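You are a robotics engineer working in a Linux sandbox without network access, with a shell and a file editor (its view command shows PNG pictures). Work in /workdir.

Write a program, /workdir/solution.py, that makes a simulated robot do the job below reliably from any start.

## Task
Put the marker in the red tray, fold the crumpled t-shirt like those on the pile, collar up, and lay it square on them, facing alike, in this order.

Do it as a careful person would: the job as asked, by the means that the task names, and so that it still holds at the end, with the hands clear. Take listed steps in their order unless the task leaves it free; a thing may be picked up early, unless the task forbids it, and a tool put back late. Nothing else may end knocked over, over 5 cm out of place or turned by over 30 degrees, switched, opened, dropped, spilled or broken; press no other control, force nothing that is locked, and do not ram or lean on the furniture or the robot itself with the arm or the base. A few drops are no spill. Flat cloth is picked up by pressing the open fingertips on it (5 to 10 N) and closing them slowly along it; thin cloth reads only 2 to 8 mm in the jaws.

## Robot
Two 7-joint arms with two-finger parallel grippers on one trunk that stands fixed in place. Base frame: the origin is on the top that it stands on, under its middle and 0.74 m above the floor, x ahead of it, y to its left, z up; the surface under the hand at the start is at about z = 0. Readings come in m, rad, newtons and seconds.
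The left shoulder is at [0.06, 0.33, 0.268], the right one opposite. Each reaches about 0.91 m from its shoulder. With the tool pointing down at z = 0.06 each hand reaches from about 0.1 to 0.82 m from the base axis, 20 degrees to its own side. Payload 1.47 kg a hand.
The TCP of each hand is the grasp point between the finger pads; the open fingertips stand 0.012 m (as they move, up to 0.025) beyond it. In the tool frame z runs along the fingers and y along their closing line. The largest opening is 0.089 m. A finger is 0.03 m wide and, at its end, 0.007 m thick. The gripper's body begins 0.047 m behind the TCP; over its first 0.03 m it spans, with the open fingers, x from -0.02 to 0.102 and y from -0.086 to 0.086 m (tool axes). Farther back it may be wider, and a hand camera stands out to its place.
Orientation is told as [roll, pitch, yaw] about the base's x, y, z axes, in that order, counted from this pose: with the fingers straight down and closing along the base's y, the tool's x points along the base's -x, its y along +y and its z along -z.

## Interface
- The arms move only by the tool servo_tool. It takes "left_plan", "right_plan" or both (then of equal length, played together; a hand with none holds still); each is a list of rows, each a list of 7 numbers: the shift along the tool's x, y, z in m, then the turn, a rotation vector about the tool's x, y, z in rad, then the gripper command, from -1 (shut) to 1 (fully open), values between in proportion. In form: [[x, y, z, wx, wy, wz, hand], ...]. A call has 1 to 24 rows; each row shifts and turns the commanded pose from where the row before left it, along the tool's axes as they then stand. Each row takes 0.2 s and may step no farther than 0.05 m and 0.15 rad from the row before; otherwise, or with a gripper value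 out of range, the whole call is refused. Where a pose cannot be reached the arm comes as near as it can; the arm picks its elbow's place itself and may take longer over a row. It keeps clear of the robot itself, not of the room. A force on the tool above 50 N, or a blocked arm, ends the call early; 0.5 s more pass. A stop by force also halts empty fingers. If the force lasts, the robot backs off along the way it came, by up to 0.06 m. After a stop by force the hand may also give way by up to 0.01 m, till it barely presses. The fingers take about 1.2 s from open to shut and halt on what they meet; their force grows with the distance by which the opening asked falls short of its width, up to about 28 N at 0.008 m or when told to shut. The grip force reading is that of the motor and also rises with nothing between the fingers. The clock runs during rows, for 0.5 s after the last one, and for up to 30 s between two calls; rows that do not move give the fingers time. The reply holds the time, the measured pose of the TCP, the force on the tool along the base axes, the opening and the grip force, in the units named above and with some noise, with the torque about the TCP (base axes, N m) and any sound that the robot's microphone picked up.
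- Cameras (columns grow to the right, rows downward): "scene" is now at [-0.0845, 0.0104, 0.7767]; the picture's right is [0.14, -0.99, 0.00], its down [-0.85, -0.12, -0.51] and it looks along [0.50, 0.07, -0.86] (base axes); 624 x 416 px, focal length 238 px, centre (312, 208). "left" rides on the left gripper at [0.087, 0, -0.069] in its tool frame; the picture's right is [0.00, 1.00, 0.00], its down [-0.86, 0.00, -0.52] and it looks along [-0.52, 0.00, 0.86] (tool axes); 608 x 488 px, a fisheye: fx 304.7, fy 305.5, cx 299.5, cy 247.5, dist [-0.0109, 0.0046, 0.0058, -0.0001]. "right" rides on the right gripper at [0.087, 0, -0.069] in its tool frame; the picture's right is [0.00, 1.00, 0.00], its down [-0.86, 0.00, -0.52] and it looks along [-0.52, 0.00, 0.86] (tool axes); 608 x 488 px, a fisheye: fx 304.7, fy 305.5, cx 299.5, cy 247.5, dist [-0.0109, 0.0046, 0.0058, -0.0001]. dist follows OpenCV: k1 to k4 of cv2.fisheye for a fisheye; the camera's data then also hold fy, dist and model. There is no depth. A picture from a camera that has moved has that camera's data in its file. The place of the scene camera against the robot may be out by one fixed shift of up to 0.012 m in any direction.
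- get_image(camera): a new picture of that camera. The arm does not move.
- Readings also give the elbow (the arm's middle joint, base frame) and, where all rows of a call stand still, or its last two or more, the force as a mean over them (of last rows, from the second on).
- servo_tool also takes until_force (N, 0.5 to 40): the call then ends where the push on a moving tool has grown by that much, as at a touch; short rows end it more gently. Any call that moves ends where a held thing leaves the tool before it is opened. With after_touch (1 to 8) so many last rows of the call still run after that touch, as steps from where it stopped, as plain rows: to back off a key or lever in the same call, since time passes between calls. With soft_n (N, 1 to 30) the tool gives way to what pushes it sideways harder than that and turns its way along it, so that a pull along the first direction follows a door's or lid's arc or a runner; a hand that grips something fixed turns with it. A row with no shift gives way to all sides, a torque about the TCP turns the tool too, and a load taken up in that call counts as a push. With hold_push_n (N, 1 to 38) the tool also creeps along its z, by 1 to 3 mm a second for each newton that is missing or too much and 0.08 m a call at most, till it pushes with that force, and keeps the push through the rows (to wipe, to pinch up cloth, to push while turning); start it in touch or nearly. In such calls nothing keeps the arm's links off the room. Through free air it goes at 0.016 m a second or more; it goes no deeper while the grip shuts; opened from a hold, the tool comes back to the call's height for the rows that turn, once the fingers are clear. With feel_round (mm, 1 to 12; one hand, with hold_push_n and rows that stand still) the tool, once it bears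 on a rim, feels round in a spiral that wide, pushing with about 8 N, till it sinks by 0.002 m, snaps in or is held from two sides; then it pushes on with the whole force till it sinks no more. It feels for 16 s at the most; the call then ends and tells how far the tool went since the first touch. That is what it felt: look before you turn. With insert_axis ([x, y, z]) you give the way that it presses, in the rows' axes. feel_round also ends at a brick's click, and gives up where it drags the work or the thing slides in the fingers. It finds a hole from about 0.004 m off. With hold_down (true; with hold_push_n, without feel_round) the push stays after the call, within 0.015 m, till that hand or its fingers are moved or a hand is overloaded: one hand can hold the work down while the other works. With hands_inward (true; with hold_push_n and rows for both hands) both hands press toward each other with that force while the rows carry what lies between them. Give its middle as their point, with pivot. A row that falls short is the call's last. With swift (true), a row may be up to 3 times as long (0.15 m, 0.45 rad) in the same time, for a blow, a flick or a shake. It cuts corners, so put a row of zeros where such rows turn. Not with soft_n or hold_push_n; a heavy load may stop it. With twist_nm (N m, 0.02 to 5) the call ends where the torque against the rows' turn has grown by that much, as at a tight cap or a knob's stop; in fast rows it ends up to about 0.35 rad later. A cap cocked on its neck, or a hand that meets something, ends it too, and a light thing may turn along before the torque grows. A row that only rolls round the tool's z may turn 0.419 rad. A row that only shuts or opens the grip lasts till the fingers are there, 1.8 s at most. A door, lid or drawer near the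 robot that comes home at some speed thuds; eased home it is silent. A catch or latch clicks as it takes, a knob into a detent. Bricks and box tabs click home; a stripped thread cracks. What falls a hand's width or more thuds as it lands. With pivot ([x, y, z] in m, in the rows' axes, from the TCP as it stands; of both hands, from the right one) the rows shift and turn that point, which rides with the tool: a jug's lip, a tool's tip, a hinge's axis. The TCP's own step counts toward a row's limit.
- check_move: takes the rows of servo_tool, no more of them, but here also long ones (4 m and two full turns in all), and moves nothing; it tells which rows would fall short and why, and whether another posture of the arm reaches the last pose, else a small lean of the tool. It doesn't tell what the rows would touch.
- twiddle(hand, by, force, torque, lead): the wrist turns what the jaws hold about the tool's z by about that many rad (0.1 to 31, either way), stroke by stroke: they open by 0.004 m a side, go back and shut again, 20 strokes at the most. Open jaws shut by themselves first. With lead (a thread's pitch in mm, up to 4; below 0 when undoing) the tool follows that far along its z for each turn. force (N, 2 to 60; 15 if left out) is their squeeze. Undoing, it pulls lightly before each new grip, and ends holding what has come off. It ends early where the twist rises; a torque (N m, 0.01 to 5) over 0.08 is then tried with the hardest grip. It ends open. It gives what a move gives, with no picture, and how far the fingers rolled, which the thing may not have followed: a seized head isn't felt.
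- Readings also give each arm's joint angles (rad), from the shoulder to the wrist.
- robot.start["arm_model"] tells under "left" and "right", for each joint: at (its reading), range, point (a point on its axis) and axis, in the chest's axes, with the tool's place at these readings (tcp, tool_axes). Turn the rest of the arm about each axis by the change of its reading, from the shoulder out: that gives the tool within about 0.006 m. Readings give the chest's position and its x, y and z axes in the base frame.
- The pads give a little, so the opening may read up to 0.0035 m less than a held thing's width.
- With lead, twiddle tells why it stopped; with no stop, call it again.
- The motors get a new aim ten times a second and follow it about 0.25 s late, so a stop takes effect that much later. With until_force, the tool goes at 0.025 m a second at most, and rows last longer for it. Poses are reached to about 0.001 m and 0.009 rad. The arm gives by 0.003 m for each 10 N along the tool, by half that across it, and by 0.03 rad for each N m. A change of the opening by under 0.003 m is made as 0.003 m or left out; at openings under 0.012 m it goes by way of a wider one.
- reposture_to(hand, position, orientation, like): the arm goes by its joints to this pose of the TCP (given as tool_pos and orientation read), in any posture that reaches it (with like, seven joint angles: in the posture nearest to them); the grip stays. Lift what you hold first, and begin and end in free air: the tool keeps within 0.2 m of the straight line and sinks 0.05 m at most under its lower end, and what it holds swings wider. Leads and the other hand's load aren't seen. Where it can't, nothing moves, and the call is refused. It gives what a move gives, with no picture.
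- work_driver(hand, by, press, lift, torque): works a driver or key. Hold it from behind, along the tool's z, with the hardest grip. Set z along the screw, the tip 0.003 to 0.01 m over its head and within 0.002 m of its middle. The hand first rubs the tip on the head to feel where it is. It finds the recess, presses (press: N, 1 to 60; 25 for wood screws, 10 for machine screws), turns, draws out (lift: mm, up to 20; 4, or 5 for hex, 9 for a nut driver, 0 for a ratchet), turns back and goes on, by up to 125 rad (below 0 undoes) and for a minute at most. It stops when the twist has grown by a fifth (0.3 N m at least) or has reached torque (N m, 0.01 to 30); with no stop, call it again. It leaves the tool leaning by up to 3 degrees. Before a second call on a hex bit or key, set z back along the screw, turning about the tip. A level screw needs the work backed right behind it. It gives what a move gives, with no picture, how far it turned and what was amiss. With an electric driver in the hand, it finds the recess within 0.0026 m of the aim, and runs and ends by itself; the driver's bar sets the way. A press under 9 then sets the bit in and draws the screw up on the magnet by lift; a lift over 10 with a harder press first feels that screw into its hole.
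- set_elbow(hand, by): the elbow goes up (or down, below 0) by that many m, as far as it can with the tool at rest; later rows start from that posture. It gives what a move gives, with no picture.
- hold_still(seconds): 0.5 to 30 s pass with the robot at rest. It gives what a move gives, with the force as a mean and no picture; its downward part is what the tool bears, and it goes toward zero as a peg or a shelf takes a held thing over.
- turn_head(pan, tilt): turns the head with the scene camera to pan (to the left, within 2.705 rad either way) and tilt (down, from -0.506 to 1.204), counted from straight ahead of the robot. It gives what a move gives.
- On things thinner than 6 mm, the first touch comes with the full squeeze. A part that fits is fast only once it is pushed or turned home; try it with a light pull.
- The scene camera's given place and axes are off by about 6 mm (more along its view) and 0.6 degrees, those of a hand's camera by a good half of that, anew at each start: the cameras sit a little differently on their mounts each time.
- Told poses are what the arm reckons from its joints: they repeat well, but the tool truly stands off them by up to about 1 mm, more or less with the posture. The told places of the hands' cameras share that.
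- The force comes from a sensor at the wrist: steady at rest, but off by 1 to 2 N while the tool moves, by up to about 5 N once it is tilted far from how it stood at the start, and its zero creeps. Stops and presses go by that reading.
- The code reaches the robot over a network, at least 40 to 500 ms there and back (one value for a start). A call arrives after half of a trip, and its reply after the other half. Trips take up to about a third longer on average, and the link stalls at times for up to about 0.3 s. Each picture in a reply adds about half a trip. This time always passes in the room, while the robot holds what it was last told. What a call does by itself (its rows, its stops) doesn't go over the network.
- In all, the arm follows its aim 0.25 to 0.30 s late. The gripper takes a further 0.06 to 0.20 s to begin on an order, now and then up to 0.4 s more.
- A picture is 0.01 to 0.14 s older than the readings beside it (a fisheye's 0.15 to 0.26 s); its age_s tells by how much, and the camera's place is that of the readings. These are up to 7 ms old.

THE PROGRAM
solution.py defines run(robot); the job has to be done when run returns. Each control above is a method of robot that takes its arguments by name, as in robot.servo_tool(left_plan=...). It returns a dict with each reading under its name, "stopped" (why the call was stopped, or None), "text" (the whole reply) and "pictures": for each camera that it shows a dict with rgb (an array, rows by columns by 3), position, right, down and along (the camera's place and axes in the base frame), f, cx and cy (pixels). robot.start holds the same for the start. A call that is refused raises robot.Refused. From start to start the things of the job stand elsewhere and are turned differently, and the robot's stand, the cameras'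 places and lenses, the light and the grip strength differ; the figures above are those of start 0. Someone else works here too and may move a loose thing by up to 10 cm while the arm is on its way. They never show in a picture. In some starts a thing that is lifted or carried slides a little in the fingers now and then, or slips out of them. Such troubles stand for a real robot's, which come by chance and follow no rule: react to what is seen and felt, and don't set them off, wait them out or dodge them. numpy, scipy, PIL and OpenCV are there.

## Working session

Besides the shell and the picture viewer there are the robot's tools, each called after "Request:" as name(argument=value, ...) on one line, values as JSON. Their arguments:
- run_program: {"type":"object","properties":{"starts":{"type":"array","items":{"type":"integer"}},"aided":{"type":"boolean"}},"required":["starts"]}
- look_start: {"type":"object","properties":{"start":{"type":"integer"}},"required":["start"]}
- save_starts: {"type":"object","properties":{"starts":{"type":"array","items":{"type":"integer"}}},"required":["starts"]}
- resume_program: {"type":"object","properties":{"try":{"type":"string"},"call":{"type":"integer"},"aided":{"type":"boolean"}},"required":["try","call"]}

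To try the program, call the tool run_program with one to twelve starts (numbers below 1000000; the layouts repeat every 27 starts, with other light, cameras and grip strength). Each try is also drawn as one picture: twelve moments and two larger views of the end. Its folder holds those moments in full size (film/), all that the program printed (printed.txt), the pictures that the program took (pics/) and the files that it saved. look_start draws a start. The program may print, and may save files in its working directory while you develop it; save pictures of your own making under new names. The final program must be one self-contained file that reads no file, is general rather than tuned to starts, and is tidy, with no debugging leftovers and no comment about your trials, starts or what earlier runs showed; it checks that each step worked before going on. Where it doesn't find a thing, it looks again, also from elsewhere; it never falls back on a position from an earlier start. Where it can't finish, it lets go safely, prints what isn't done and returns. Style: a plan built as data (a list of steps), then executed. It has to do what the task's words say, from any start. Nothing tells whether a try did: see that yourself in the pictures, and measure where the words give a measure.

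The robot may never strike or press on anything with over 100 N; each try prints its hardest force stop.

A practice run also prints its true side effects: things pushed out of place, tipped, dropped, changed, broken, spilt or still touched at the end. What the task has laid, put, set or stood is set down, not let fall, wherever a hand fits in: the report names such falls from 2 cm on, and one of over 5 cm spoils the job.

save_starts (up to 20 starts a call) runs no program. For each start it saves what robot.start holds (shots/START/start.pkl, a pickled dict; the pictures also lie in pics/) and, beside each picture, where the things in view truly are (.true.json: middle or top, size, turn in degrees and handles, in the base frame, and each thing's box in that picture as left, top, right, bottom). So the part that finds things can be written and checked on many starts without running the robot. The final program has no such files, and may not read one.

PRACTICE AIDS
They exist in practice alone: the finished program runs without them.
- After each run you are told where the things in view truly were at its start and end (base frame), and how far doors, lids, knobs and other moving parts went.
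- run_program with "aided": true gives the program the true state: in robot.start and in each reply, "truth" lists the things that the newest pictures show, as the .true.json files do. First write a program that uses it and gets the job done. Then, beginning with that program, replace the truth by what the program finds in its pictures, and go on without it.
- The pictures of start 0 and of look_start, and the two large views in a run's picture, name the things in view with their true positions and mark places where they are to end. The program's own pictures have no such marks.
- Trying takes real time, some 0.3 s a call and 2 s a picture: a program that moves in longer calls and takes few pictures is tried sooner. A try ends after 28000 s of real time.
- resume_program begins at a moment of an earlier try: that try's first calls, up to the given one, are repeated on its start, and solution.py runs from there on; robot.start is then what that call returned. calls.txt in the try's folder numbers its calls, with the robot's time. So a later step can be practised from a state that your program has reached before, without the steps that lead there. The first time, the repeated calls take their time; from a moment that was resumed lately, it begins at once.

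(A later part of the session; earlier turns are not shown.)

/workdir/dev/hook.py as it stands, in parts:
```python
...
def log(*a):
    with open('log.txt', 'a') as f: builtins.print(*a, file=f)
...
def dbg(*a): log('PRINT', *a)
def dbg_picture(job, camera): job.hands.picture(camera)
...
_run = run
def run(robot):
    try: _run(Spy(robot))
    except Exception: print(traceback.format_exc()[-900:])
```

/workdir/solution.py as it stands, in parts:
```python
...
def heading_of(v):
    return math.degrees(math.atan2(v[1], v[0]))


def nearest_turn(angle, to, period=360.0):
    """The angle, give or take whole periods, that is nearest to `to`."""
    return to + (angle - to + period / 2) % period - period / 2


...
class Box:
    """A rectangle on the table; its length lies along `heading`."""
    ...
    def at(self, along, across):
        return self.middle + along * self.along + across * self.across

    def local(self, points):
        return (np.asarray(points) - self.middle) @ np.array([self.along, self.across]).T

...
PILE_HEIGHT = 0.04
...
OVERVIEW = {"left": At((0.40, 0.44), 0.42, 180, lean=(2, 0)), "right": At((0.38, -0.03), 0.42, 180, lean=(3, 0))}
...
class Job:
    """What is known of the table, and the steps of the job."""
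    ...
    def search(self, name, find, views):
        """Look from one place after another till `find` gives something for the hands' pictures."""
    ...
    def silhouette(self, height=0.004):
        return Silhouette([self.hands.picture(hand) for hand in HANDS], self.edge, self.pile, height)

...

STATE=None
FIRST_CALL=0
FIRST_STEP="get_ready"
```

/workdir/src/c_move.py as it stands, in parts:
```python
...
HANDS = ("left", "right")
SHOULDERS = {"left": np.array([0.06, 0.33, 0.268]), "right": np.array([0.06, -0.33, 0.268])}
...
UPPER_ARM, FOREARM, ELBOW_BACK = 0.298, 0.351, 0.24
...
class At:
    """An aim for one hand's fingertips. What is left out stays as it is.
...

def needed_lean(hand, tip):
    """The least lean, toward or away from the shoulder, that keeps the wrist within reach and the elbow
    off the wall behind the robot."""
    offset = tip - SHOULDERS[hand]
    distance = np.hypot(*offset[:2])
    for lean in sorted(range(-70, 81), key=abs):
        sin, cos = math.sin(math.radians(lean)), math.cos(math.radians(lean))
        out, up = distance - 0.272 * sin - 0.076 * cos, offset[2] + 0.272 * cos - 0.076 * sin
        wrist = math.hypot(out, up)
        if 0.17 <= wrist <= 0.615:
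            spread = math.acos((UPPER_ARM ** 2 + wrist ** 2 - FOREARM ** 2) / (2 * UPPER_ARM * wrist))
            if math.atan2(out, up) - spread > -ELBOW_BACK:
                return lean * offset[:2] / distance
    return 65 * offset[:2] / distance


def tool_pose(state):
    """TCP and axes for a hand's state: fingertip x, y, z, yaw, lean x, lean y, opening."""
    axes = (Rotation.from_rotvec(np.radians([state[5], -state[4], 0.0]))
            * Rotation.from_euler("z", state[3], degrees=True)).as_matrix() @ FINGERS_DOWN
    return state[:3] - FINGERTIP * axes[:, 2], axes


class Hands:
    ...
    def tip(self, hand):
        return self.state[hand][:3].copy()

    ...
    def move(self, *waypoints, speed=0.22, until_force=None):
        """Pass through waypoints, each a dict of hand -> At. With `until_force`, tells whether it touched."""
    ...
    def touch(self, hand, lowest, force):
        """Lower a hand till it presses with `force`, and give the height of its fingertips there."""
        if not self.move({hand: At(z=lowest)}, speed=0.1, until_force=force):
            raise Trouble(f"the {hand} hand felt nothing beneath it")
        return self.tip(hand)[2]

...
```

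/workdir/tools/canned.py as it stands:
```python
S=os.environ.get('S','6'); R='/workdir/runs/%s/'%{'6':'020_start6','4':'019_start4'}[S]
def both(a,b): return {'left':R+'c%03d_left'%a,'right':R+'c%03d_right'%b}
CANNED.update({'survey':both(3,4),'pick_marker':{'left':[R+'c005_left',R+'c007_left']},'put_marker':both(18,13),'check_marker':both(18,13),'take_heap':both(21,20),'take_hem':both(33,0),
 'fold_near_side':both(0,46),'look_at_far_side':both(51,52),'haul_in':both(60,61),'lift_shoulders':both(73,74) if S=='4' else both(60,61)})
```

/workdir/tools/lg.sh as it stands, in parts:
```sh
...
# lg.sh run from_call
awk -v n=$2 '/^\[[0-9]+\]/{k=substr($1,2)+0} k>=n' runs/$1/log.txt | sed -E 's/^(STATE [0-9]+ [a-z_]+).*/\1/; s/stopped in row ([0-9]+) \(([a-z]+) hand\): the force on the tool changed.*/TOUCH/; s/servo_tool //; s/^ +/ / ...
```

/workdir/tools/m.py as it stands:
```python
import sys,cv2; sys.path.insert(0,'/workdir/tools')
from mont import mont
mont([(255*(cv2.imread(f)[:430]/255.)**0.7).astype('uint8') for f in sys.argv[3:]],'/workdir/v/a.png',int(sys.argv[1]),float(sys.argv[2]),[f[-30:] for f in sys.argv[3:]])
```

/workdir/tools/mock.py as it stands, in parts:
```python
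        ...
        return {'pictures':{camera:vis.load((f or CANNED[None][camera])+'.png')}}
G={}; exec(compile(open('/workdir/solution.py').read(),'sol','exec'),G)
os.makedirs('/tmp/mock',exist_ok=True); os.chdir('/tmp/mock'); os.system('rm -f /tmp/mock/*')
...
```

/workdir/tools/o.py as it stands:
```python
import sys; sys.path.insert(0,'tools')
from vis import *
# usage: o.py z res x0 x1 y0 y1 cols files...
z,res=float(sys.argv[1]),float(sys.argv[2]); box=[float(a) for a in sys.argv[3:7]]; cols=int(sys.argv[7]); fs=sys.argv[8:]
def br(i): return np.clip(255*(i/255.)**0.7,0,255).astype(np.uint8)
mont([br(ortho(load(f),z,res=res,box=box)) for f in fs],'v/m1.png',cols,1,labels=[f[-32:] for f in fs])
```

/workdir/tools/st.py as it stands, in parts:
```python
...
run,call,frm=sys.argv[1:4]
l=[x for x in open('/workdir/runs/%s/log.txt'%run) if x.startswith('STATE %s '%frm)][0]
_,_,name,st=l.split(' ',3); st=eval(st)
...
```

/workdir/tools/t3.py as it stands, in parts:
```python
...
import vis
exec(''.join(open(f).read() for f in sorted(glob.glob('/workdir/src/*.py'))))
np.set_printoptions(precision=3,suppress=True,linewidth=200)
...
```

View /workdir/v/a.png

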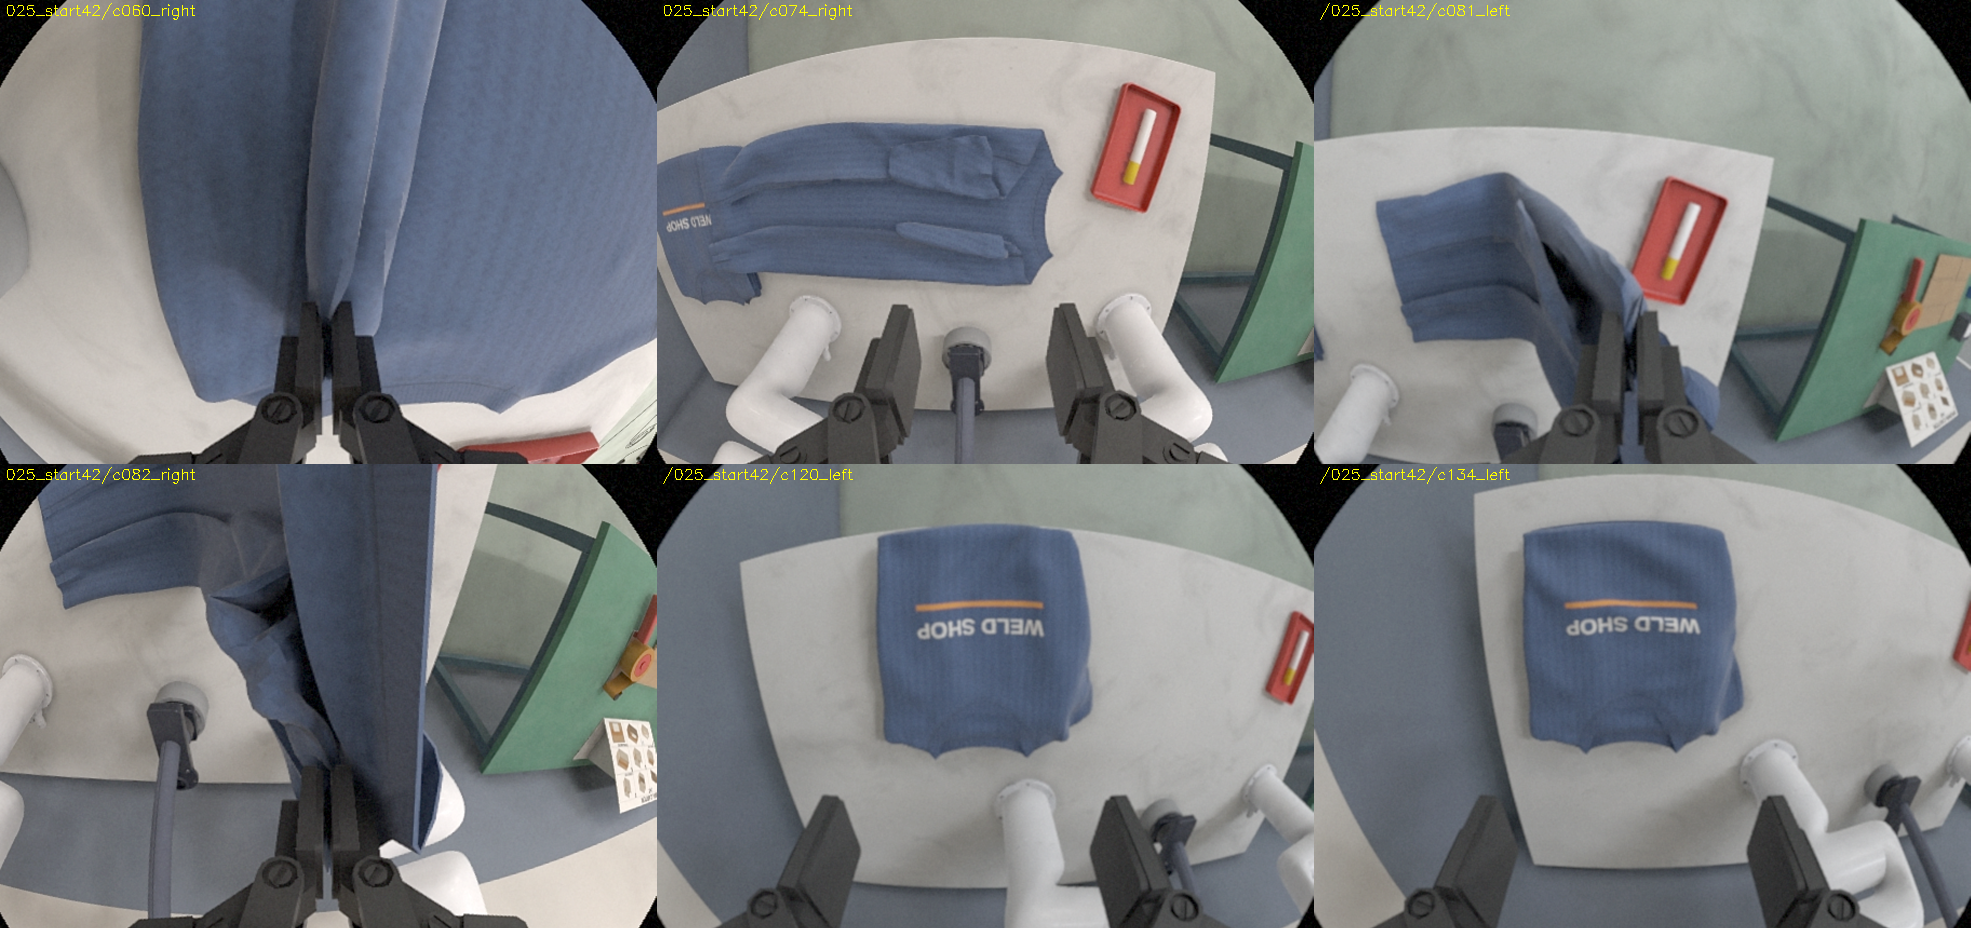

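```bash
cd /workdir && grep -n -A32 "def lift_packet" dev/d_job_v5.txt | head -70; for r in 020_start14 020_start6 021_start14 022_start14 024_start34; do echo == $r; awk '/^STATE/{st=$3} /pic /{c=$3} /TRUTH/{ if ($0!=p && (st=="lift_packet"||st=="lay_packet"||st=="measure_packet"||st=="check_stack"||st=="look_at_pile")) print c, $0; p=$0}' runs/$r/log.txt | sed -E "s/ +TRUTH//; s/'//g; s/, /,/g" | awk '!s[substr($0,11,60)]++' | cut -c1-260; done
```

```text
436:    def lift_packet(self):
437-        """Take the folded shirt by its fold, so that both halves hang from the hands and it can be turned."""
438-        hands, packet = self.hands, self.packet
439-        heading = packet.heading + 180
440-        self.pinch({hand: (packet.at(packet.length / 2 - FOLD_GRIP, side * 0.10), heading + 90, heading)
441-                    for hand, side in (("left", 1), ("right", -1))}, 0.04)
442-        hands.picture("scene")
443-        middle = self.note_span(heading)
444-        self.hold = packet.local(middle)
445-        hands.move(*[self.shoulders(middle - back * packet.along, z, heading)
446-                     for back, z in ((0.02, 0.10), (0.10, 0.25), (0.24, 0.41))], speed=0.18)
447-        hands.picture("scene")
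448-        self.check_hold("left", "right")
449-
450-    def lay_packet(self):
451-        """Trail the loose ends over the pile's collar end, and lay the shirt down from there."""
452-        hands, pile = self.hands, self.pile
453-        heading = pile.heading + 180
454-        goal = Box(pile.at(*self.hold), pile.heading)
455-        hang = self.packet.length / 2 + self.hold[0]
456-        hands.move(self.shoulders(goal.at(-hang + 0.08, -0.15), hang + 0.07, heading - 30),
457-                   self.shoulders(goal.at(-hang - 0.04, 0), hang + 0.06, heading), speed=0.15)
458-        hands.picture("scene")
459-        hands.move(self.shoulders(goal.at(-hang - 0.05, 0), hang + 0.015, heading),
460-                   self.shoulders(goal.at(-0.5 * hang, 0), PILE_HEIGHT + 0.5 * hang - 0.01, heading), speed=0.10)
461-        hands.picture("scene")
462-        hands.move(self.shoulders(goal.at(-0.04, 0), PILE_HEIGHT + 0.045, heading),
463-                   self.shoulders(goal.middle, PILE_HEIGHT + 0.025, heading), speed=0.10)
464-        self.check_hold("left", "right")
465-        hands.picture("scene")
466-        self.let_go({hand: SWEEP * pile.along for hand in HANDS})
467-
468-    def look_at_pile(self):
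== 020_start14
c076_left {top_z: 0.04,own_corners: [[0.254,0.136,0.007],[0.368,0.157,0.009],[0.426,0.074,0.029],[0.281,0.046,0.012]],neck: [0.299,0.176,0.002]}
c084_scene {top_z: 0.38,own_corners: [[0.375,0.168,0.008],[0.332,0.279,0.011],[0.551,0.61,0.137],[0.535,0.289,0.124]],neck: [0.492,0.454,0.308]}
c086_scene {top_z: 0.079,own_corners: [[0.378,0.171,0.008],[0.33,0.28,0.011],[0.459,0.657,0.044],[0.43,0.284,0.057]],neck: [0.249,0.514,0.041]}
c090_scene {top_z: 0.078,own_corners: [[0.378,0.171,0.008],[0.33,0.28,0.011],[0.46,0.658,0.044],[0.431,0.284,0.057]],neck: [0.249,0.514,0.041]}
== 020_start6
c074_left {top_z: 0.047,own_corners: [[0.268,0.222,0.007],[0.351,0.236,0.014],[0.413,0.147,0.009],[0.225,0.134,0.01]],neck: [0.329,0.266,0.002]}
c082_scene {top_z: 0.381,own_corners: [[0.523,0.555,0.002],[0.504,0.476,0.307],[0.523,0.527,0.232],[0.528,0.282,0.146]],neck: [0.47,0.469,0.317]}
c084_scene {top_z: 0.086,own_corners: [[0.525,0.551,0.002],[0.269,0.58,0.04],[0.35,0.567,0.055],[0.385,0.268,0.001]],neck: [0.217,0.533,0.041]}
c098_scene {top_z: 0.093,own_corners: [[0.526,0.55,0.002],[0.268,0.584,0.041],[0.345,0.58,0.053],[0.325,0.307,0.001]],neck: [0.204,0.606,0.041]}
== 021_start14
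c081_left {top_z: 0.04,own_corners: [[0.254,0.136,0.007],[0.368,0.157,0.009],[0.426,0.074,0.029],[0.281,0.046,0.012]],neck: [0.299,0.176,0.002]}
c090_scene {top_z: 0.356,own_corners: [[0.511,0.305,0.008],[0.46,0.191,0.296],[0.51,0.189,0.283],[0.33,0.116,0.214]],neck: [0.403,0.151,0.282]}
c092_scene {top_z: 0.353,own_corners: [[0.497,0.465,0.006],[0.513,0.505,0.291],[0.546,0.54,0.28],[0.491,0.366,0.218]],neck: [0.508,0.434,0.279]}
c094_scene {top_z: 0.103,own_corners: [[0.496,0.47,0.005],[0.258,0.507,0.053],[0.291,0.542,0.072],[0.35,0.359,0.04]],neck: [0.248,0.44,0.041]}
c100_left {top_z: 0.094,own_corners: [[0.497,0.471,0.005],[0.255,0.506,0.053],[0.292,0.542,0.07],[0.35,0.359,0.04]],neck: [0.251,0.441,0.041]}
== 022_start14
c081_left {top_z: 0.04,own_corners: [[0.254,0.136,0.007],[0.368,0.157,0.009],[0.426,0.074,0.029],[0.281,0.046,0.012]],neck: [0.299,0.176,0.002]}
c089_scene {top_z: 0.039,own_corners: [[0.257,0.13,0.007],[0.374,0.148,0.01],[0.432,0.062,0.029],[0.283,0.039,0.011]],neck: [0.306,0.166,0.002]}
c091_scene {top_z: 0.425,own_corners: [[0.271,0.086,0.092],[0.382,0.121,0.09],[0.39,0.116,0.176],[0.249,0.084,0.18]],neck: [0.33,0.143,0.09]}
c093_scene {top_z: 0.419,own_corners: [[0.177,0.345,0.08],[0.152,0.415,0.083],[0.158,0.426,0.167],[0.18,0.322,0.164]],neck: [0.136,0.396,0.073]}
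c095_scene {top_z: 0.212,own_corners: [[0.162,0.351,0.015],[0.169,0.423,0.021],[0.217,0.433,0.062],[0.219,0.311,0.056]],neck: [0.153,0.4,0.003]}
c097_scene {top_z: 0.083,own_corners: [[0.242,0.343,0.051],[0.244,0.43,0.046],[0.319,0.433,0.052],[0.323,0.306,0.048]],neck: [0.224,0.395,0.041]}
c102_left {top_z: 0.076,own_corners: [[0.242,0.343,0.05],[0.245,0.43,0.046],[0.319,0.433,0.052],[0.323,0.306,0.048]],neck: [0.224,0.395,0.041]}
== 024_start34
c077_left {corners: [[0.451,-0.03,0.008],[0.433,0.285,0.035],[0.17,0.293,0.023],[0.167,-0.027,0.023]],top_z: 0.042,own_corners: [[0.24,0.265,0.007],[0.329,0.251,0.01],[0.419,0.141,0.012],[0.184,0.172,0.011]],neck: [0.322,0.299,0.002]}
c091_scene {corners: [[0.449,-0.03,0.001],[0.44,0.272,0.036],[0.174,0.283,0.025],[0.168,-0.034,0.003]],top_z: 0.043,own_corners: [[0.243,0.259,0.007],[0.333,0.243,0.01],[0.422,0.13,0.011],[0.185,0.166,0.011]],neck: [0.327,0.288,0.002]}
c093_scene {corners: [[0.439,0.206,0.363],[0.411,0.278,0.126],[0.163,0.193,0.102],[0.175,0.108,0.371]],top_z: 0.43,own_corners: [[0.262,0.127,0.099],[0.335,0.166,0.111],[0.367,0.184,0.165],[0.216,0.127,0.164]],neck: [0.317,0.193,0.085]}
c095_scene {corners: [[0.217,0.346,0.368],[0.188,0.611,0.395],[0.113,0.584,0.127],[0.117,0.373,0.123]],top_z: 0.437,own_corners: [[0.237,0.418,0.109],[0.202,0.481,0.118],[0.19,0.521,0.169],[0.2,0.384,0.171]],neck: [0.171,0.48,0.092]}
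c097_scene {corners: [[0.407,0.344,0.16],[0.379,0.621,0.194],[0.184,0.62,0.001],[0.172,0.34,0.009]],top_z: 0.221,own_corners: [[0.237,0.418,0.041],[0.214,0.491,0.051],[0.248,0.53,0.049],[0.261,0.376,0.055]],neck: [0.19,0.494,0.004]}
c099_scene {corners: [[0.569,0.352,0.04],[0.553,0.628,0.058],[0.256,0.639,0.031],[0.262,0.314,0.038]],top_z: 0.09,own_corners: [[0.28,0.409,0.047],[0.272,0.49,0.05],[0.315,0.526,0.048],[0.331,0.374,0.048]],neck: [0.235,0.489,0.041]}
c104_left {corners: [[0.597,0.374,0.045],[0.567,0.622,0.054],[0.256,0.637,0.034],[0.289,0.307,0.035]],top_z: 0.076,own_corners: [[0.29,0.401,0.047],[0.274,0.49,0.051],[0.316,0.526,0.048],[0.351,0.372,0.048]],neck: [0.246,0.481,0.041]}
```

```bash
cd /workdir && for v in 1 2 3 4 5; do echo "== v$v"; grep -E '^    Step\(' dev/d_job_v$v.txt | sed -E 's/^    Step\("([^"]*)".*/\1/' | tail -9 | tr '\n' ';'; echo; done; ls -la --time-style=+%H:%M dev | awk '{print $6,$7}' | tr '\n' ' '; for r in runs/01*; do echo -n "$r: "; grep -E "^STATE" $r/log.txt 2>/dev/null | awk '{printf "%s ", $3}' | tail -c 150; echo; done
```

```text
== v1

== v2

== v3

== v4

== v5

  22:16 . 18:07 .. 22:08 c_move_v6.txt 17:46 d_job_v1.txt 19:05 d_job_v2.txt 20:19 d_job_v3.txt 20:49 d_job_v4.txt 21:06 d_job_v5.txt 22:08 d_job_v6.txt 22:16 d_job_v7.txt 14:17 e1.py 14:27 e2.py 14:35 e3.py 15:00 e4.py 21:06 hook.py 14:46 lib.py 21:06 marker_only.py 15:45 v1.py 16:07 x1.py 16:31 x2.py 16:40 x3.py 17:26 x4.py 18:36 x5.py runs/010_start14: get_ready survey pick_marker put_marker check_marker take_sleeve take_hem spread fold_near_side fold_far_side lift_shoulders fold_in_half end 
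runs/010_start6: get_ready survey pick_marker put_marker check_marker take_sleeve take_hem spread fold_near_side fold_far_side lift_shoulders fold_near_side 
runs/011_start14: see_packet hang lay end 
runs/012_start14: tow end 
runs/013_start6: watch end 
runs/014_start14: arker check_marker take_sleeve take_hem spread draw_in fold_near_side fold_far_side lift_shoulders fold_in_half measure_packet tow_to_pile end spread 
runs/014_start4: get_ready survey pick_marker put_marker check_marker take_sleeve take_hem spread draw_in 
runs/015_start14: lay_open end 
runs/016_start14: get_ready survey pick_marker put_marker check_marker take_heap shake_out take_hem spread draw_in fold_near_side look end 
runs/016_start4: get_ready survey pick_marker put_marker check_marker take_heap shake_out take_hem spread draw_in fold_near_side look end 
runs/017_start14:  take_heap shake_out take_hem spread fold_near_side look_at_far_side haul_in fold_far_side lift_shoulders fold_in_half measure_packet tow_to_pile end 
runs/017_start4: get_ready survey pick_marker put_marker check_marker take_heap shake_out take_hem spread fold_near_side look_at_far_side haul_in fold_far_side 
runs/018_start14: y survey pick_marker put_marker check_marker take_heap shake_out take_hem spread fold_near_side look_at_far_side haul_in fold_far_side lift_shoulders 
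runs/018_start4: get_ready survey pick_marker put_marker check_marker take_heap shake_out take_hem spread fold_near_side look_at_far_side haul_in 
runs/019_start14: get_ready survey pick_marker put_marker check_marker take_heap shake_out take_hem spread fold_near_side look_at_far_side haul_in fold_far_side 
runs/019_start4: _marker put_marker check_marker take_heap shake_out take_hem spread fold_near_side look_at_far_side haul_in fold_far_side lift_shoulders fold_in_half 
```

```bash
cd /workdir && cat dev/x3.py | head -60; echo ------; cat dev/x5.py | head -70; for r in 011_start14 012_start14 015_start14; do echo == $r; grep -E "TRUTH|STATE" runs/$r/log.txt | sed -E "s/ +TRUTH//; s/'//g; s/, /,/g; s/^(STATE [0-9]+ [a-z_]+).*/\1/" | awk '!s[substr($0,1,70)]++' | cut -c1-200; done
```

```text
def watch(self):
    hands = self.hands
    def pics():
        for c in ("left", "right", "scene"): hands.picture(c)
    pics()
    self.let_go("left", "right")
    pics()
    a, b = self.rise("left", "right")
    hands.move(a); pics()
    hands.move(b); pics()
    hands.move(self.overview()); pics()
STEPS = [watch]
------
STEPS = STEPS[:-1]
== 011_start14
STATE 68 see_packet
 {top_z: 0.062,own_corners: [[0.243,0.16,0.004],[0.341,0.255,0.004],[0.453,0.234,0.014],[0.27,0.136,0.039]],neck: [0.279,0.248,0.002]}
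STATE 69 hang
 {top_z: 0.448,own_corners: [[0.327,0.159,0.08],[0.304,0.211,0.154],[0.367,0.252,0.205],[0.31,0.137,0.076]],neck: [0.286,0.246,0.121]}
 {top_z: 0.448,own_corners: [[0.321,0.165,0.079],[0.3,0.213,0.154],[0.365,0.253,0.205],[0.304,0.144,0.075]],neck: [0.283,0.249,0.121]}
STATE 76 lay
 {top_z: 0.489,own_corners: [[0.073,0.555,0.118],[0.039,0.577,0.192],[0.05,0.648,0.237],[0.07,0.529,0.117]],neck: [0.003,0.567,0.163]}
 {top_z: 0.489,own_corners: [[0.105,0.55,0.121],[0.064,0.576,0.191],[0.073,0.646,0.236],[0.095,0.519,0.118]],neck: [0.032,0.567,0.158]}
 {top_z: 0.278,own_corners: [[0.107,0.534,0.047],[0.133,0.561,0.054],[0.177,0.639,0.051],[0.105,0.51,0.04]],neck: [0.08,0.567,0.012]}
 {top_z: 0.093,own_corners: [[0.157,0.536,0.063],[0.19,0.561,0.06],[0.231,0.652,0.053],[0.14,0.498,0.042]],neck: [0.147,0.573,0.045]}
 {top_z: 0.093,own_corners: [[0.155,0.536,0.061],[0.19,0.561,0.059],[0.23,0.652,0.053],[0.14,0.498,0.04]],neck: [0.147,0.574,0.042]}
STATE 87 end
== 012_start14
STATE 68 tow
 {top_z: 0.122,own_corners: [[0.268,0.373,0.004],[0.361,0.49,0.049],[0.46,0.463,0.081],[0.302,0.359,0.038]],neck: [0.315,0.463,0.044]}
 {top_z: 0.107,own_corners: [[0.295,0.46,0.044],[0.344,0.623,0.042],[0.448,0.633,0.07],[0.335,0.466,0.073]],neck: [0.303,0.585,0.041]}
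 {top_z: 0.102,own_corners: [[0.24,0.498,0.043],[0.183,0.656,0.04],[0.259,0.727,0.062],[0.264,0.533,0.072]],neck: [0.178,0.607,0.041]}
 {top_z: 0.102,own_corners: [[0.24,0.498,0.043],[0.182,0.652,0.041],[0.259,0.729,0.056],[0.264,0.533,0.072]],neck: [0.177,0.604,0.041]}
STATE 81 end
== 015_start14
STATE 33 lay_open
 {top_z: 0.075,own_corners: [[0.302,0.524,0.052],[0.584,0.506,-0.118],[0.576,-0.036,-0.238],[0.299,-0.047,0.03]],neck: [0.446,-0.124,0.002]}
 {top_z: 0.075,own_corners: [[0.302,0.523,0.052],[0.581,0.506,-0.118],[0.582,-0.036,-0.238],[0.299,-0.047,0.03]],neck: [0.446,-0.124,0.002]}
 {top_z: 0.075,own_corners: [[0.302,0.523,0.052],[0.584,0.506,-0.118],[0.585,-0.036,-0.238],[0.299,-0.047,0.03]],neck: [0.446,-0.124,0.002]}
 {top_z: 0.07,own_corners: [[0.325,0.509,0.053],[0.583,0.506,-0.119],[0.582,-0.036,-0.238],[0.299,-0.047,0.03]],neck: [0.446,-0.124,0.002]}
 {top_z: 0.07,own_corners: [[0.272,0.514,0.063],[0.583,0.506,-0.119],[0.582,-0.036,-0.238],[0.299,-0.047,0.03]],neck: [0.446,-0.124,0.002]}
STATE 42 end
```

```bash
cd /workdir && for r in 020_start14 020_start6 022_start14 024_start34 024_start47 025_start42 025_start31; do echo == $r; awk '/^STATE/{st=$3} /^\[/{hd=$1 $2 $3} /^ +[lr] /{ if (st=="lift_packet"||st=="lift_shoulders") { for(i=1;i<=NF;i++) if($i=="w") w=$(i+1); if (w<0.02) printf "%s %s %s w=%s; ", st, hd, $1, w } }' runs/$r/log.txt | sed 's/servo_toolrows=[0-9]*//g; s/lift_//g'; echo; done; python3 tools/o.py 0.012 0.001 0.12 0.56 -0.2 0.34 4 runs/020_start14/c077_right.png runs/020_start6/c075_right.png runs/024_start34/c078_right.png runs/025_start42/c088_right.png
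```

```text
== 020_start14
shoulders [66] l w=0.0028; shoulders [66] r w=0.0036; shoulders [67] l w=0.0024; shoulders [67] r w=0.0032; packet [81] l w=0.0041; packet [81] r w=0.0024; packet [82] l w=0.0028; packet [82] r w=0.0024; 
== 020_start6
shoulders [65] l w=0.0048; shoulders [65] r w=0.0029; shoulders [66] l w=0.0036; shoulders [66] r w=0.0029; packet [79] l w=0.0081; packet [79] r w=0.0029; packet [80] l w=0.0052; packet [80] r w=0.0029; 
== 022_start14
packet [88] l w=0.0056; packet [88] r w=0.006; packet [90] l w=0.0052; packet [90] r w=0.0052; 
== 024_start34
shoulders [67] l w=0.0037; shoulders [67] r w=0.0032; shoulders [68] l w=0.0032; shoulders [68] r w=0.0028; packet [90] l w=0.0076; packet [90] r w=0.0064; packet [92] l w=0.0071; packet [92] r w=0.0053; 
== 024_start47
shoulders [80] l w=0.0045; shoulders [80] r w=0.0029; shoulders [81] l w=0.0019; shoulders [81] r w=0.0026; packet [107] l w=0.009; packet [107] r w=0.0; packet [112] r w=0.0038; packet [114] l w=0.0083; packet [114] r w=0.0035; 
== 025_start42
shoulders [78] l w=0.0065; shoulders [78] r w=0.0029; shoulders [79] l w=0.0047; shoulders [79] r w=0.0029; packet [106] l w=0.0052; packet [106] r w=0.0047; packet [108] l w=0.0047; packet [108] r w=0.0047; 
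== 025_start31
shoulders [87] l w=0.0068; shoulders [87] r w=0.0028; shoulders [88] l w=0.0044; shoulders [88] r w=0.0028; packet [115] l w=0.0048; packet [115] r w=0.0076; packet [117] l w=0.0044; packet [117] r w=0.0072; 
```

View /workdir/v/m1.png

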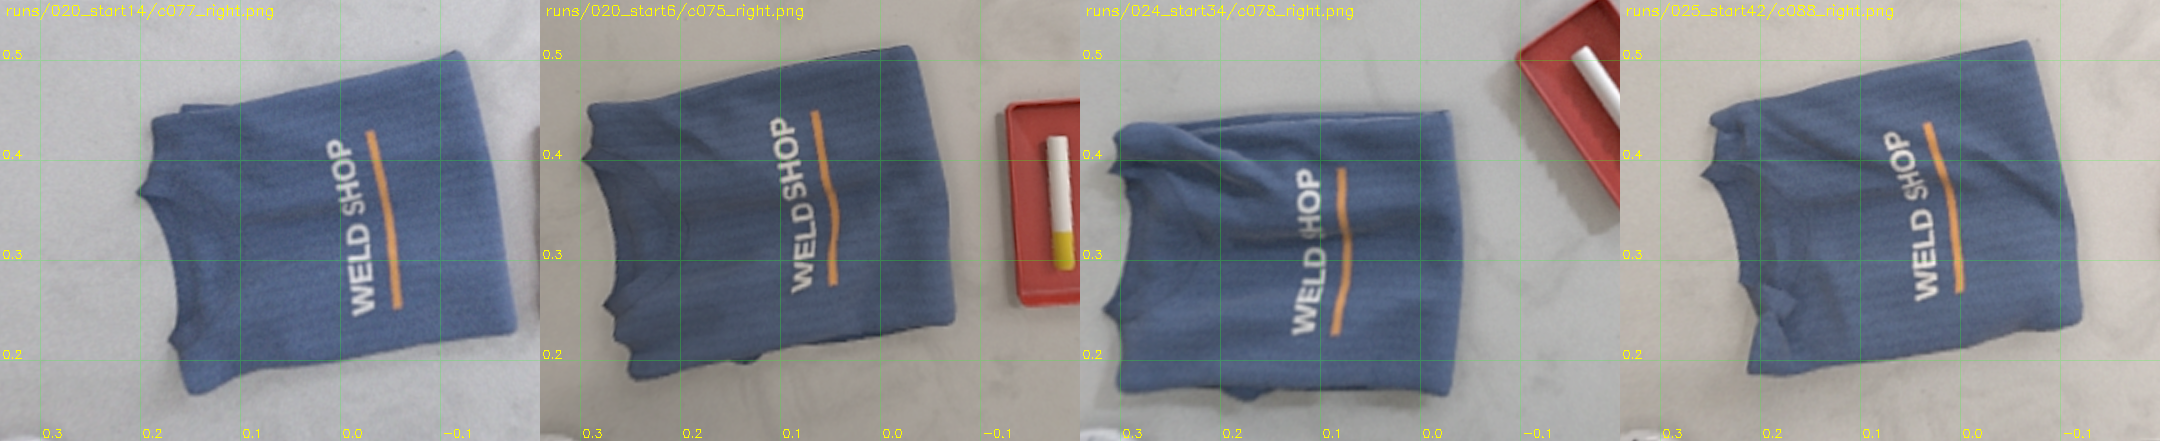

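```bash
cd /workdir && python3 - <<'EOF'
p='src/c_move.py'; s=open(p).read()
a=s.index('def needed_lean'); b=s.index('def tool_pose')
s=s[:a]+'''def needed_lean(hand, tip, wish=(0.0, 0.0)):
    """The lean nearest to `wish` that keeps the wrist within reach and the elbow off the wall behind the robot."""
    offset = tip - SHOULDERS[hand]
    distance = np.hypot(*offset[:2])
    outward = offset[:2] / distance
    sideways = wish - (wish @ outward) * outward
    for lean in sorted(range(-70, 81), key=lambda lean: abs(lean - wish @ outward)):
        sin, cos = math.sin(math.radians(lean)), math.cos(math.radians(lean))
        out, up = distance - 0.272 * sin - 0.076 * cos, offset[2] + 0.272 * cos - 0.076 * sin
        wrist = math.hypot(out, up)
        if 0.17 <= wrist <= 0.615:
            spread = math.acos((UPPER_ARM ** 2 + wrist ** 2 - FOREARM ** 2) / (2 * UPPER_ARM * wrist))
            if math.atan2(out, up) - spread > -ELBOW_BACK:
                return sideways + lean * outward
    return sideways + 65 * outward


'''+s[b:]
open(p,'w').write(s)
EOF
cat > tools/build.py <<'EOF'
# usage: build.py [final | try call[:statecall] [step] ...] [extra.py]  -> solution.py
import sys,re,glob
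src=''.join(open(f).read() for f in sorted(glob.glob('src/*.py')))
a=sys.argv[1:]; extra=[x for x in a if x.endswith('.py')]; a=[x for x in a if not x.endswith('.py')]
if a==['final']:
    out=re.sub(r'(?m)^ *dbg.*\n','',src); out=re.sub(r'\n{4,}','\n\n\n',out)
else:
    tail='\nSTATE=None\nFIRST_CALL=0\nFIRST_STEP="get_ready"\nRESUMES=[]\n'
    while a:
        run,call=a[:2]; a=a[2:]; call,_,sc=call.partition(':'); sc=sc or call
        L=open('runs/%s/log.txt'%run).readlines()
        _,n,name,st=[l for l in L if l.startswith('STATE %s '%sc)][-1].split(' ',3)
        if a and not a[0][0].isdigit(): name=a.pop(0)
        t=re.search(r' t=([0-9.]+)',[l for l in L if l.startswith('[%s] '%call)][0]).group(1)
        tail+='STATE=%s\nFIRST_CALL=%s\nFIRST_STEP="%s"\nRESUMES.append((%s,STATE,FIRST_CALL,FIRST_STEP))\n'%(st.strip(),call,name,t)
    out=src+open('dev/hook.py').read()+tail+''.join(open(e).read() for e in extra)
open('solution.py','w').write(out)
compile(out,'s','exec')
EOF
python3 - <<'EOF'
p='/workdir/dev/hook.py'; s=open(p).read()
s=s.replace('''def run(robot):
    try:''','''def run(robot):
    global STATE, FIRST_CALL, FIRST_STEP
    if RESUMES: _, STATE, FIRST_CALL, FIRST_STEP = min(RESUMES, key=lambda r: abs(r[0] - robot.start['clock']))
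    try:''')
open(p,'w').write(s)
EOF
cat > dev/s1.py <<'EOF'

SIDES = {"left": 1, "right": -1}
def sides(self, place, z, heading, splay, pitch=0.0):
    frame = Box(place, heading + self.skew); aims = {}
    for hand, side in SIDES.items():
        spot = frame.at(0, side * self.span / 2)
        wish = -side * splay * frame.across - pitch * frame.along
        aims[hand] = At(spot, z, heading + 180, lean=needed_lean(hand, np.array([*spot, z]), wish))
    return aims
Job.sides = sides
def lift_packet(self):
    hands, packet = self.hands, self.packet
    seen = self.silhouette(0.012)
    station = packet.local(self.hem.middle)[0] + 0.028
    edges = {hand: np.nanmax(seen.border(packet, station + np.array([-0.012, 0, 0.012]), side)) for hand, side in SIDES.items()}
    dbg("edges", station, edges)
    def jaw(hand, inset, z, opening, lean):
        side = SIDES[hand]
        return At(packet.at(station, side * (edges[hand] - inset)), z, packet.heading + 180, opening, -side * lean * packet.across)
    hands.move(*[{hand: jaw(hand, 0.017, z, 0.05, 14) for hand in HANDS} for z in (0.12, 0.035)])
    heights = {hand: hands.touch(hand, -0.006, 4.0) for hand in HANDS}
    hands.move({hand: jaw(hand, 0.027, heights[hand] - 0.001, 0.018, 23) for hand in HANDS}, speed=0.011)
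    hands.move({hand: At(grip=0.0) for hand in HANDS})
    for c in ("left", "right"): dbg_picture(self, c)
    left, right = (hands.tip(hand)[:2] for hand in HANDS)
    middle = (left + right) / 2
    self.span = np.linalg.norm(left - right) + 0.004
    self.skew = nearest_turn(heading_of(left - right) - packet.heading - 90, 0)
    self.hold = packet.local(middle)
    hang = packet.length / 2 - self.hold[0]
    hands.move(self.sides(middle + 0.01 * packet.along, 0.08, packet.heading, 20, 10), speed=0.15)
    for c in ("scene", "left", "right"): dbg_picture(self, c)
    hands.move(self.sides(middle + 0.08 * packet.along, 0.22, packet.heading + 3, 18, 20),
               self.sides(middle + 0.20 * packet.along, hang + 0.08, packet.heading + 15, 15, 20), speed=0.18)
    dbg_picture(self, "scene")
def lay_packet(self):
    hands, pile = self.hands, self.pile
    goal = Box(pile.at(*self.hold), pile.heading)
    hang = self.packet.length / 2 - self.hold[0]
    hands.move(self.sides(goal.at(hang - 0.06, -0.17), hang + 0.08, pile.heading - 30, 15, 10),
               self.sides(goal.at(hang + 0.025, 0), hang + 0.065, pile.heading, 15, 10), speed=0.15)
    dbg_picture(self, "scene")
    hands.move(self.sides(goal.at(hang + 0.025, 0), hang + 0.03, pile.heading, 15, 10),
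               self.sides(goal.at(0.5 * hang, 0), PILE_HEIGHT + 0.5 * hang + 0.01, pile.heading, 15, 15), speed=0.10)
    dbg_picture(self, "scene")
    hands.move(self.sides(goal.at(0.02, 0), PILE_HEIGHT + 0.06, pile.heading, 20, 5),
               self.sides(goal.middle, PILE_HEIGHT + 0.015, pile.heading, 23), speed=0.10)
    dbg_picture(self, "scene")
    hands.move({hand: At(grip=0.05) for hand in HANDS})
    self.span += 0.04
    hands.move(self.sides(goal.middle, PILE_HEIGHT + 0.025, pile.heading, 20), self.sides(goal.middle, PILE_HEIGHT + 0.10, pile.heading, 15),
               self.sides(goal.at(0.04, 0), 0.22, pile.heading, 10), OVERVIEW)
def stop(self): pass
PLAN=[s._replace(action=globals().get(s.action.__name__,s.action),retry_from=None) for s in PLAN][:-2]
EOF
python3 tools/build.py 025_start42 101:102 dev/s1.py && cat >> /tmp/m.py <<'EOF'
EOF
cat > /tmp/y.py <<'EOF'
class Silhouette:
    def __init__(s,*a): pass
    def border(s,f,st,side): return np.full(len(st),0.132)
def check_stack(self): pass
PLAN=[s._replace(action=globals().get(s.action.__name__,s.action),retry_from=None) for s in PLAN]
EOF
python3 tools/build.py 025_start42 101:102 dev/s1.py /tmp/y.py && python3 tools/mock.py; grep -A2 "^\[" /tmp/mock/log.txt | grep -v pic | cut -c1-150 | head -70
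```

```text
MOCK lift_packet {'right': (np.float64(0.004), array([0.21, 0.14, 0.1 ]), array([ 1.13,  0.22,  0.21,  2.2 , -0.44,  0.67,  3.02]))} (np.float64(0.107), 1, 3)
MOCK lift_packet {'right': (np.float64(0.009), array([0.22, 0.12, 0.13]), array([ 2.14, -0.  , -0.89,  2.46, -0.51,  0.39,  3.02]))} (np.float64(0.115), 3, 3)
MOCK lay_packet {'right': (np.float64(0.194), array([0.59, 0.3 , 0.36]), array([ 3.02, -1.19, -1.59,  1.15, -1.28,  0.8 ,  1.3 ]))} (np.float64(0.118), 3, 3)
MOCK lay_packet {'right': (np.float64(0.236), array([0.43, 0.3 , 0.21]), array([ 3.02, -1.27, -1.6 ,  1.26, -1.06,  1.22,  1.43]))} (np.float64(0.338), 4, 6)
MOCK lay_packet {'right': (np.float64(0.199), array([0.29, 0.3 , 0.08]), array([ 3.02, -1.55, -1.57,  1.73, -1.69,  1.19,  1.92]))} (np.float64(0.298), 0, 4)
MOCK lay_packet {'right': (np.float64(0.199), array([0.29, 0.3 , 0.08]), array([ 3.02, -1.55, -1.57,  1.73, -1.69,  1.19,  1.92]))} (np.float64(0.298), 0, 4)
MOCK lay_packet {'right': (np.float64(0.053), array([0.35, 0.15, 0.33]), array([ 3.02, -0.7 , -1.59,  1.47, -0.71,  1.53,  1.46]))} (np.float64(0.275), 2, 3)
Done: the marker is in the tray, and the shirt lies folded on the pile.
time 29.200000000000006
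PRINT edges -0.09822572494979284 {'left': np.float64(0.132), 'right': np.float64(0.132)}
[104] servo_tool rows=13 t=3.2 real=0 
      l [0.4457, 0.1915, 0.0593] [14.0, 0.0, 101.0] F [0, 0, 0] w 0.05 q [0.29, 0.23, 0.0, 2.26, 0.15, 0.87, -1.19] E 
      r [0.2083, 0.144, 0.0593] [-14.0, 0.0, 101.0] F [0, 0, 0] w 0.05 q [1.4, 0.3, -0.08, 2.22, -0.39, 0.54, 3.02] E 
[105] servo_tool rows=3 t=5.6 real=0 touch
      l [0.4457, 0.1915, 0.028] [14.0, 0.0, 101.0] F [0, 0, 0] w 0.05 q [0.29, 0.33, 0.01, 2.27, 0.16, 0.77, -1.21] E 
[106] servo_tool rows=3 t=8.0 real=0 touch
      r [0.2083, 0.144, 0.028] [-14.0, 0.0, 101.0] F [0, 0, 0] w 0.05 q [1.5, 0.41, -0.19, 2.23, -0.36, 0.43, 3.02] E 
[107] servo_tool rows=5 t=9.6 real=0 
      l [0.4396, 0.1904, 0.0258] [23.0, 0.0, 101.0] F [0, 0, 0] w 0.018000000000000002 q [0.25, 0.39, 0.01, 2.14, 0.21, 0.98, -1.25] E 
      r [0.2146, 0.1453, 0.0258] [-23.0, 0.0, 101.0] F [0, 0, 0] w 0.018000000000000002 q [2.02, 0.49, -0.67, 2.27, -0.24, 0.35, 3.02] E 
[108] servo_tool rows=1 t=10.4 real=0 
      l [0.4396, 0.1904, 0.0258] [23.0, 0.0, 101.0] F [0, 0, 0] w 0.006 q [0.25, 0.39, 0.01, 2.14, 0.21, 0.98, -1.25] E 
      r [0.2146, 0.1453, 0.0258] [-23.0, 0.0, 101.0] F [0, 0, 0] w 0.006 q [2.02, 0.49, -0.67, 2.27, -0.24, 0.35, 3.02] E 
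[111] servo_tool rows=3 t=11.6 real=0 
      l [0.4431, 0.1766, 0.1032] [20.0, -10.0, 100.0] F [0, 0, 0] w 0.006 q [0.36, 0.28, 0.0, 2.04, 0.04, 1.21, -1.03] E 
      r [0.2166, 0.1311, 0.1031] [-20.0, -10.0, 103.0] F [0, 0, 0] w 0.006 q [2.12, 0.16, -0.84, 2.43, -0.38, 0.3, 3.02] E 
[115] servo_tool rows=11 t=14.4 real=0 
      l [0.4676, 0.0176, 0.3792] [10.0, -9.0, 116.0] F [0, 0, 0] w 0.006 q [0.57, 0.39, 0.07, 1.07, 0.05, 1.9, -0.46] E 
      r [0.2756, -0.0777, 0.3792] [9.0, -9.0, 116.0] F [0, 0, 0] w 0.006 q [1.97, -0.74, -0.81, 1.99, -0.29, 1.68, 2.38] E 
STATE 116 lay_packet ({'edge': 0.5729071052434109, 'tray': ('Box', [0.4065786645401568, -0.28782585038505837], 167.00537872314453, 0.20102441137511629
[117] servo_tool rows=19 t=18.8 real=1 
      l [0.5923, 0.5328, 0.3644] [11.0, 1.0, -180.0] F [0, 0, 0] w 0.006 q [-0.19, 0.46, -0.39, 1.06, 0.35, 1.73, -0.51] E 
      r [0.5859, 0.2956, 0.3552] [-50.0, 16.0, 173.0] F [0, 0, 0] w 0.006 q [3.02, -1.19, -1.59, 1.15, -1.28, 0.8, 1.3] E 
[119] servo_tool rows=13 t=22.0 real=1 
      l [0.4365, 0.5344, 0.2108] [15.0, -15.0, 178.0] F [0, 0, 0] w 0.006 q [-0.13, 0.18, -0.45, 1.86, 0.15, 1.48, -0.63] E 
      r [0.4341, 0.3035, 0.2098] [-25.0, -9.0, -178.0] F [0, 0, 0] w 0.006 q [3.02, -1.27, -1.6, 1.26, -1.06, 1.22, 1.43] E 
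[121] servo_tool rows=11 t=24.8 real=1 
      l [0.2928, 0.5378, 0.078] [23.0, -0.0, 180.0] F [0, 0, 0] w 0.006 q [-0.27, -0.02, -0.62, 2.52, 0.29, 0.97, -1.09] E 
      r [0.2928, 0.3041, 0.078] [-23.0, 0.0, 180.0] F [0, 0, 0] w 0.006 q [3.02, -1.55, -1.57, 1.73, -1.69, 1.19, 1.92] E 
[123] servo_tool rows=1 t=25.6 real=1 
      l [0.2928, 0.5378, 0.078] [23.0, -0.0, 180.0] F [0, 0, 0] w 0.05 q [-0.27, -0.02, -0.62, 2.52, 0.29, 0.97, -1.09] E 
      r [0.2928, 0.3041, 0.078] [-23.0, 0.0, 180.0] F [0, 0, 0] w 0.05 q [3.02, -1.55, -1.57, 1.73, -1.69, 1.19, 1.92] E 
[124] servo_tool rows=15 t=29.2 real=1 
      l [0.3992, 0.44, 0.445] [0.0, 2.0, 180.0] F [0, 0, 0] w 0.05 q [-0.15, -0.36, -0.13, 1.78, -0.04, 1.69, -0.27] E 
      r [0.3787, -0.03, 0.445] [0.0, 3.0, 180.0] F [0, 0, 0] w 0.05 q [2.51, -0.61, -1.13, 1.49, -0.63, 1.87, 1.25] E 
```

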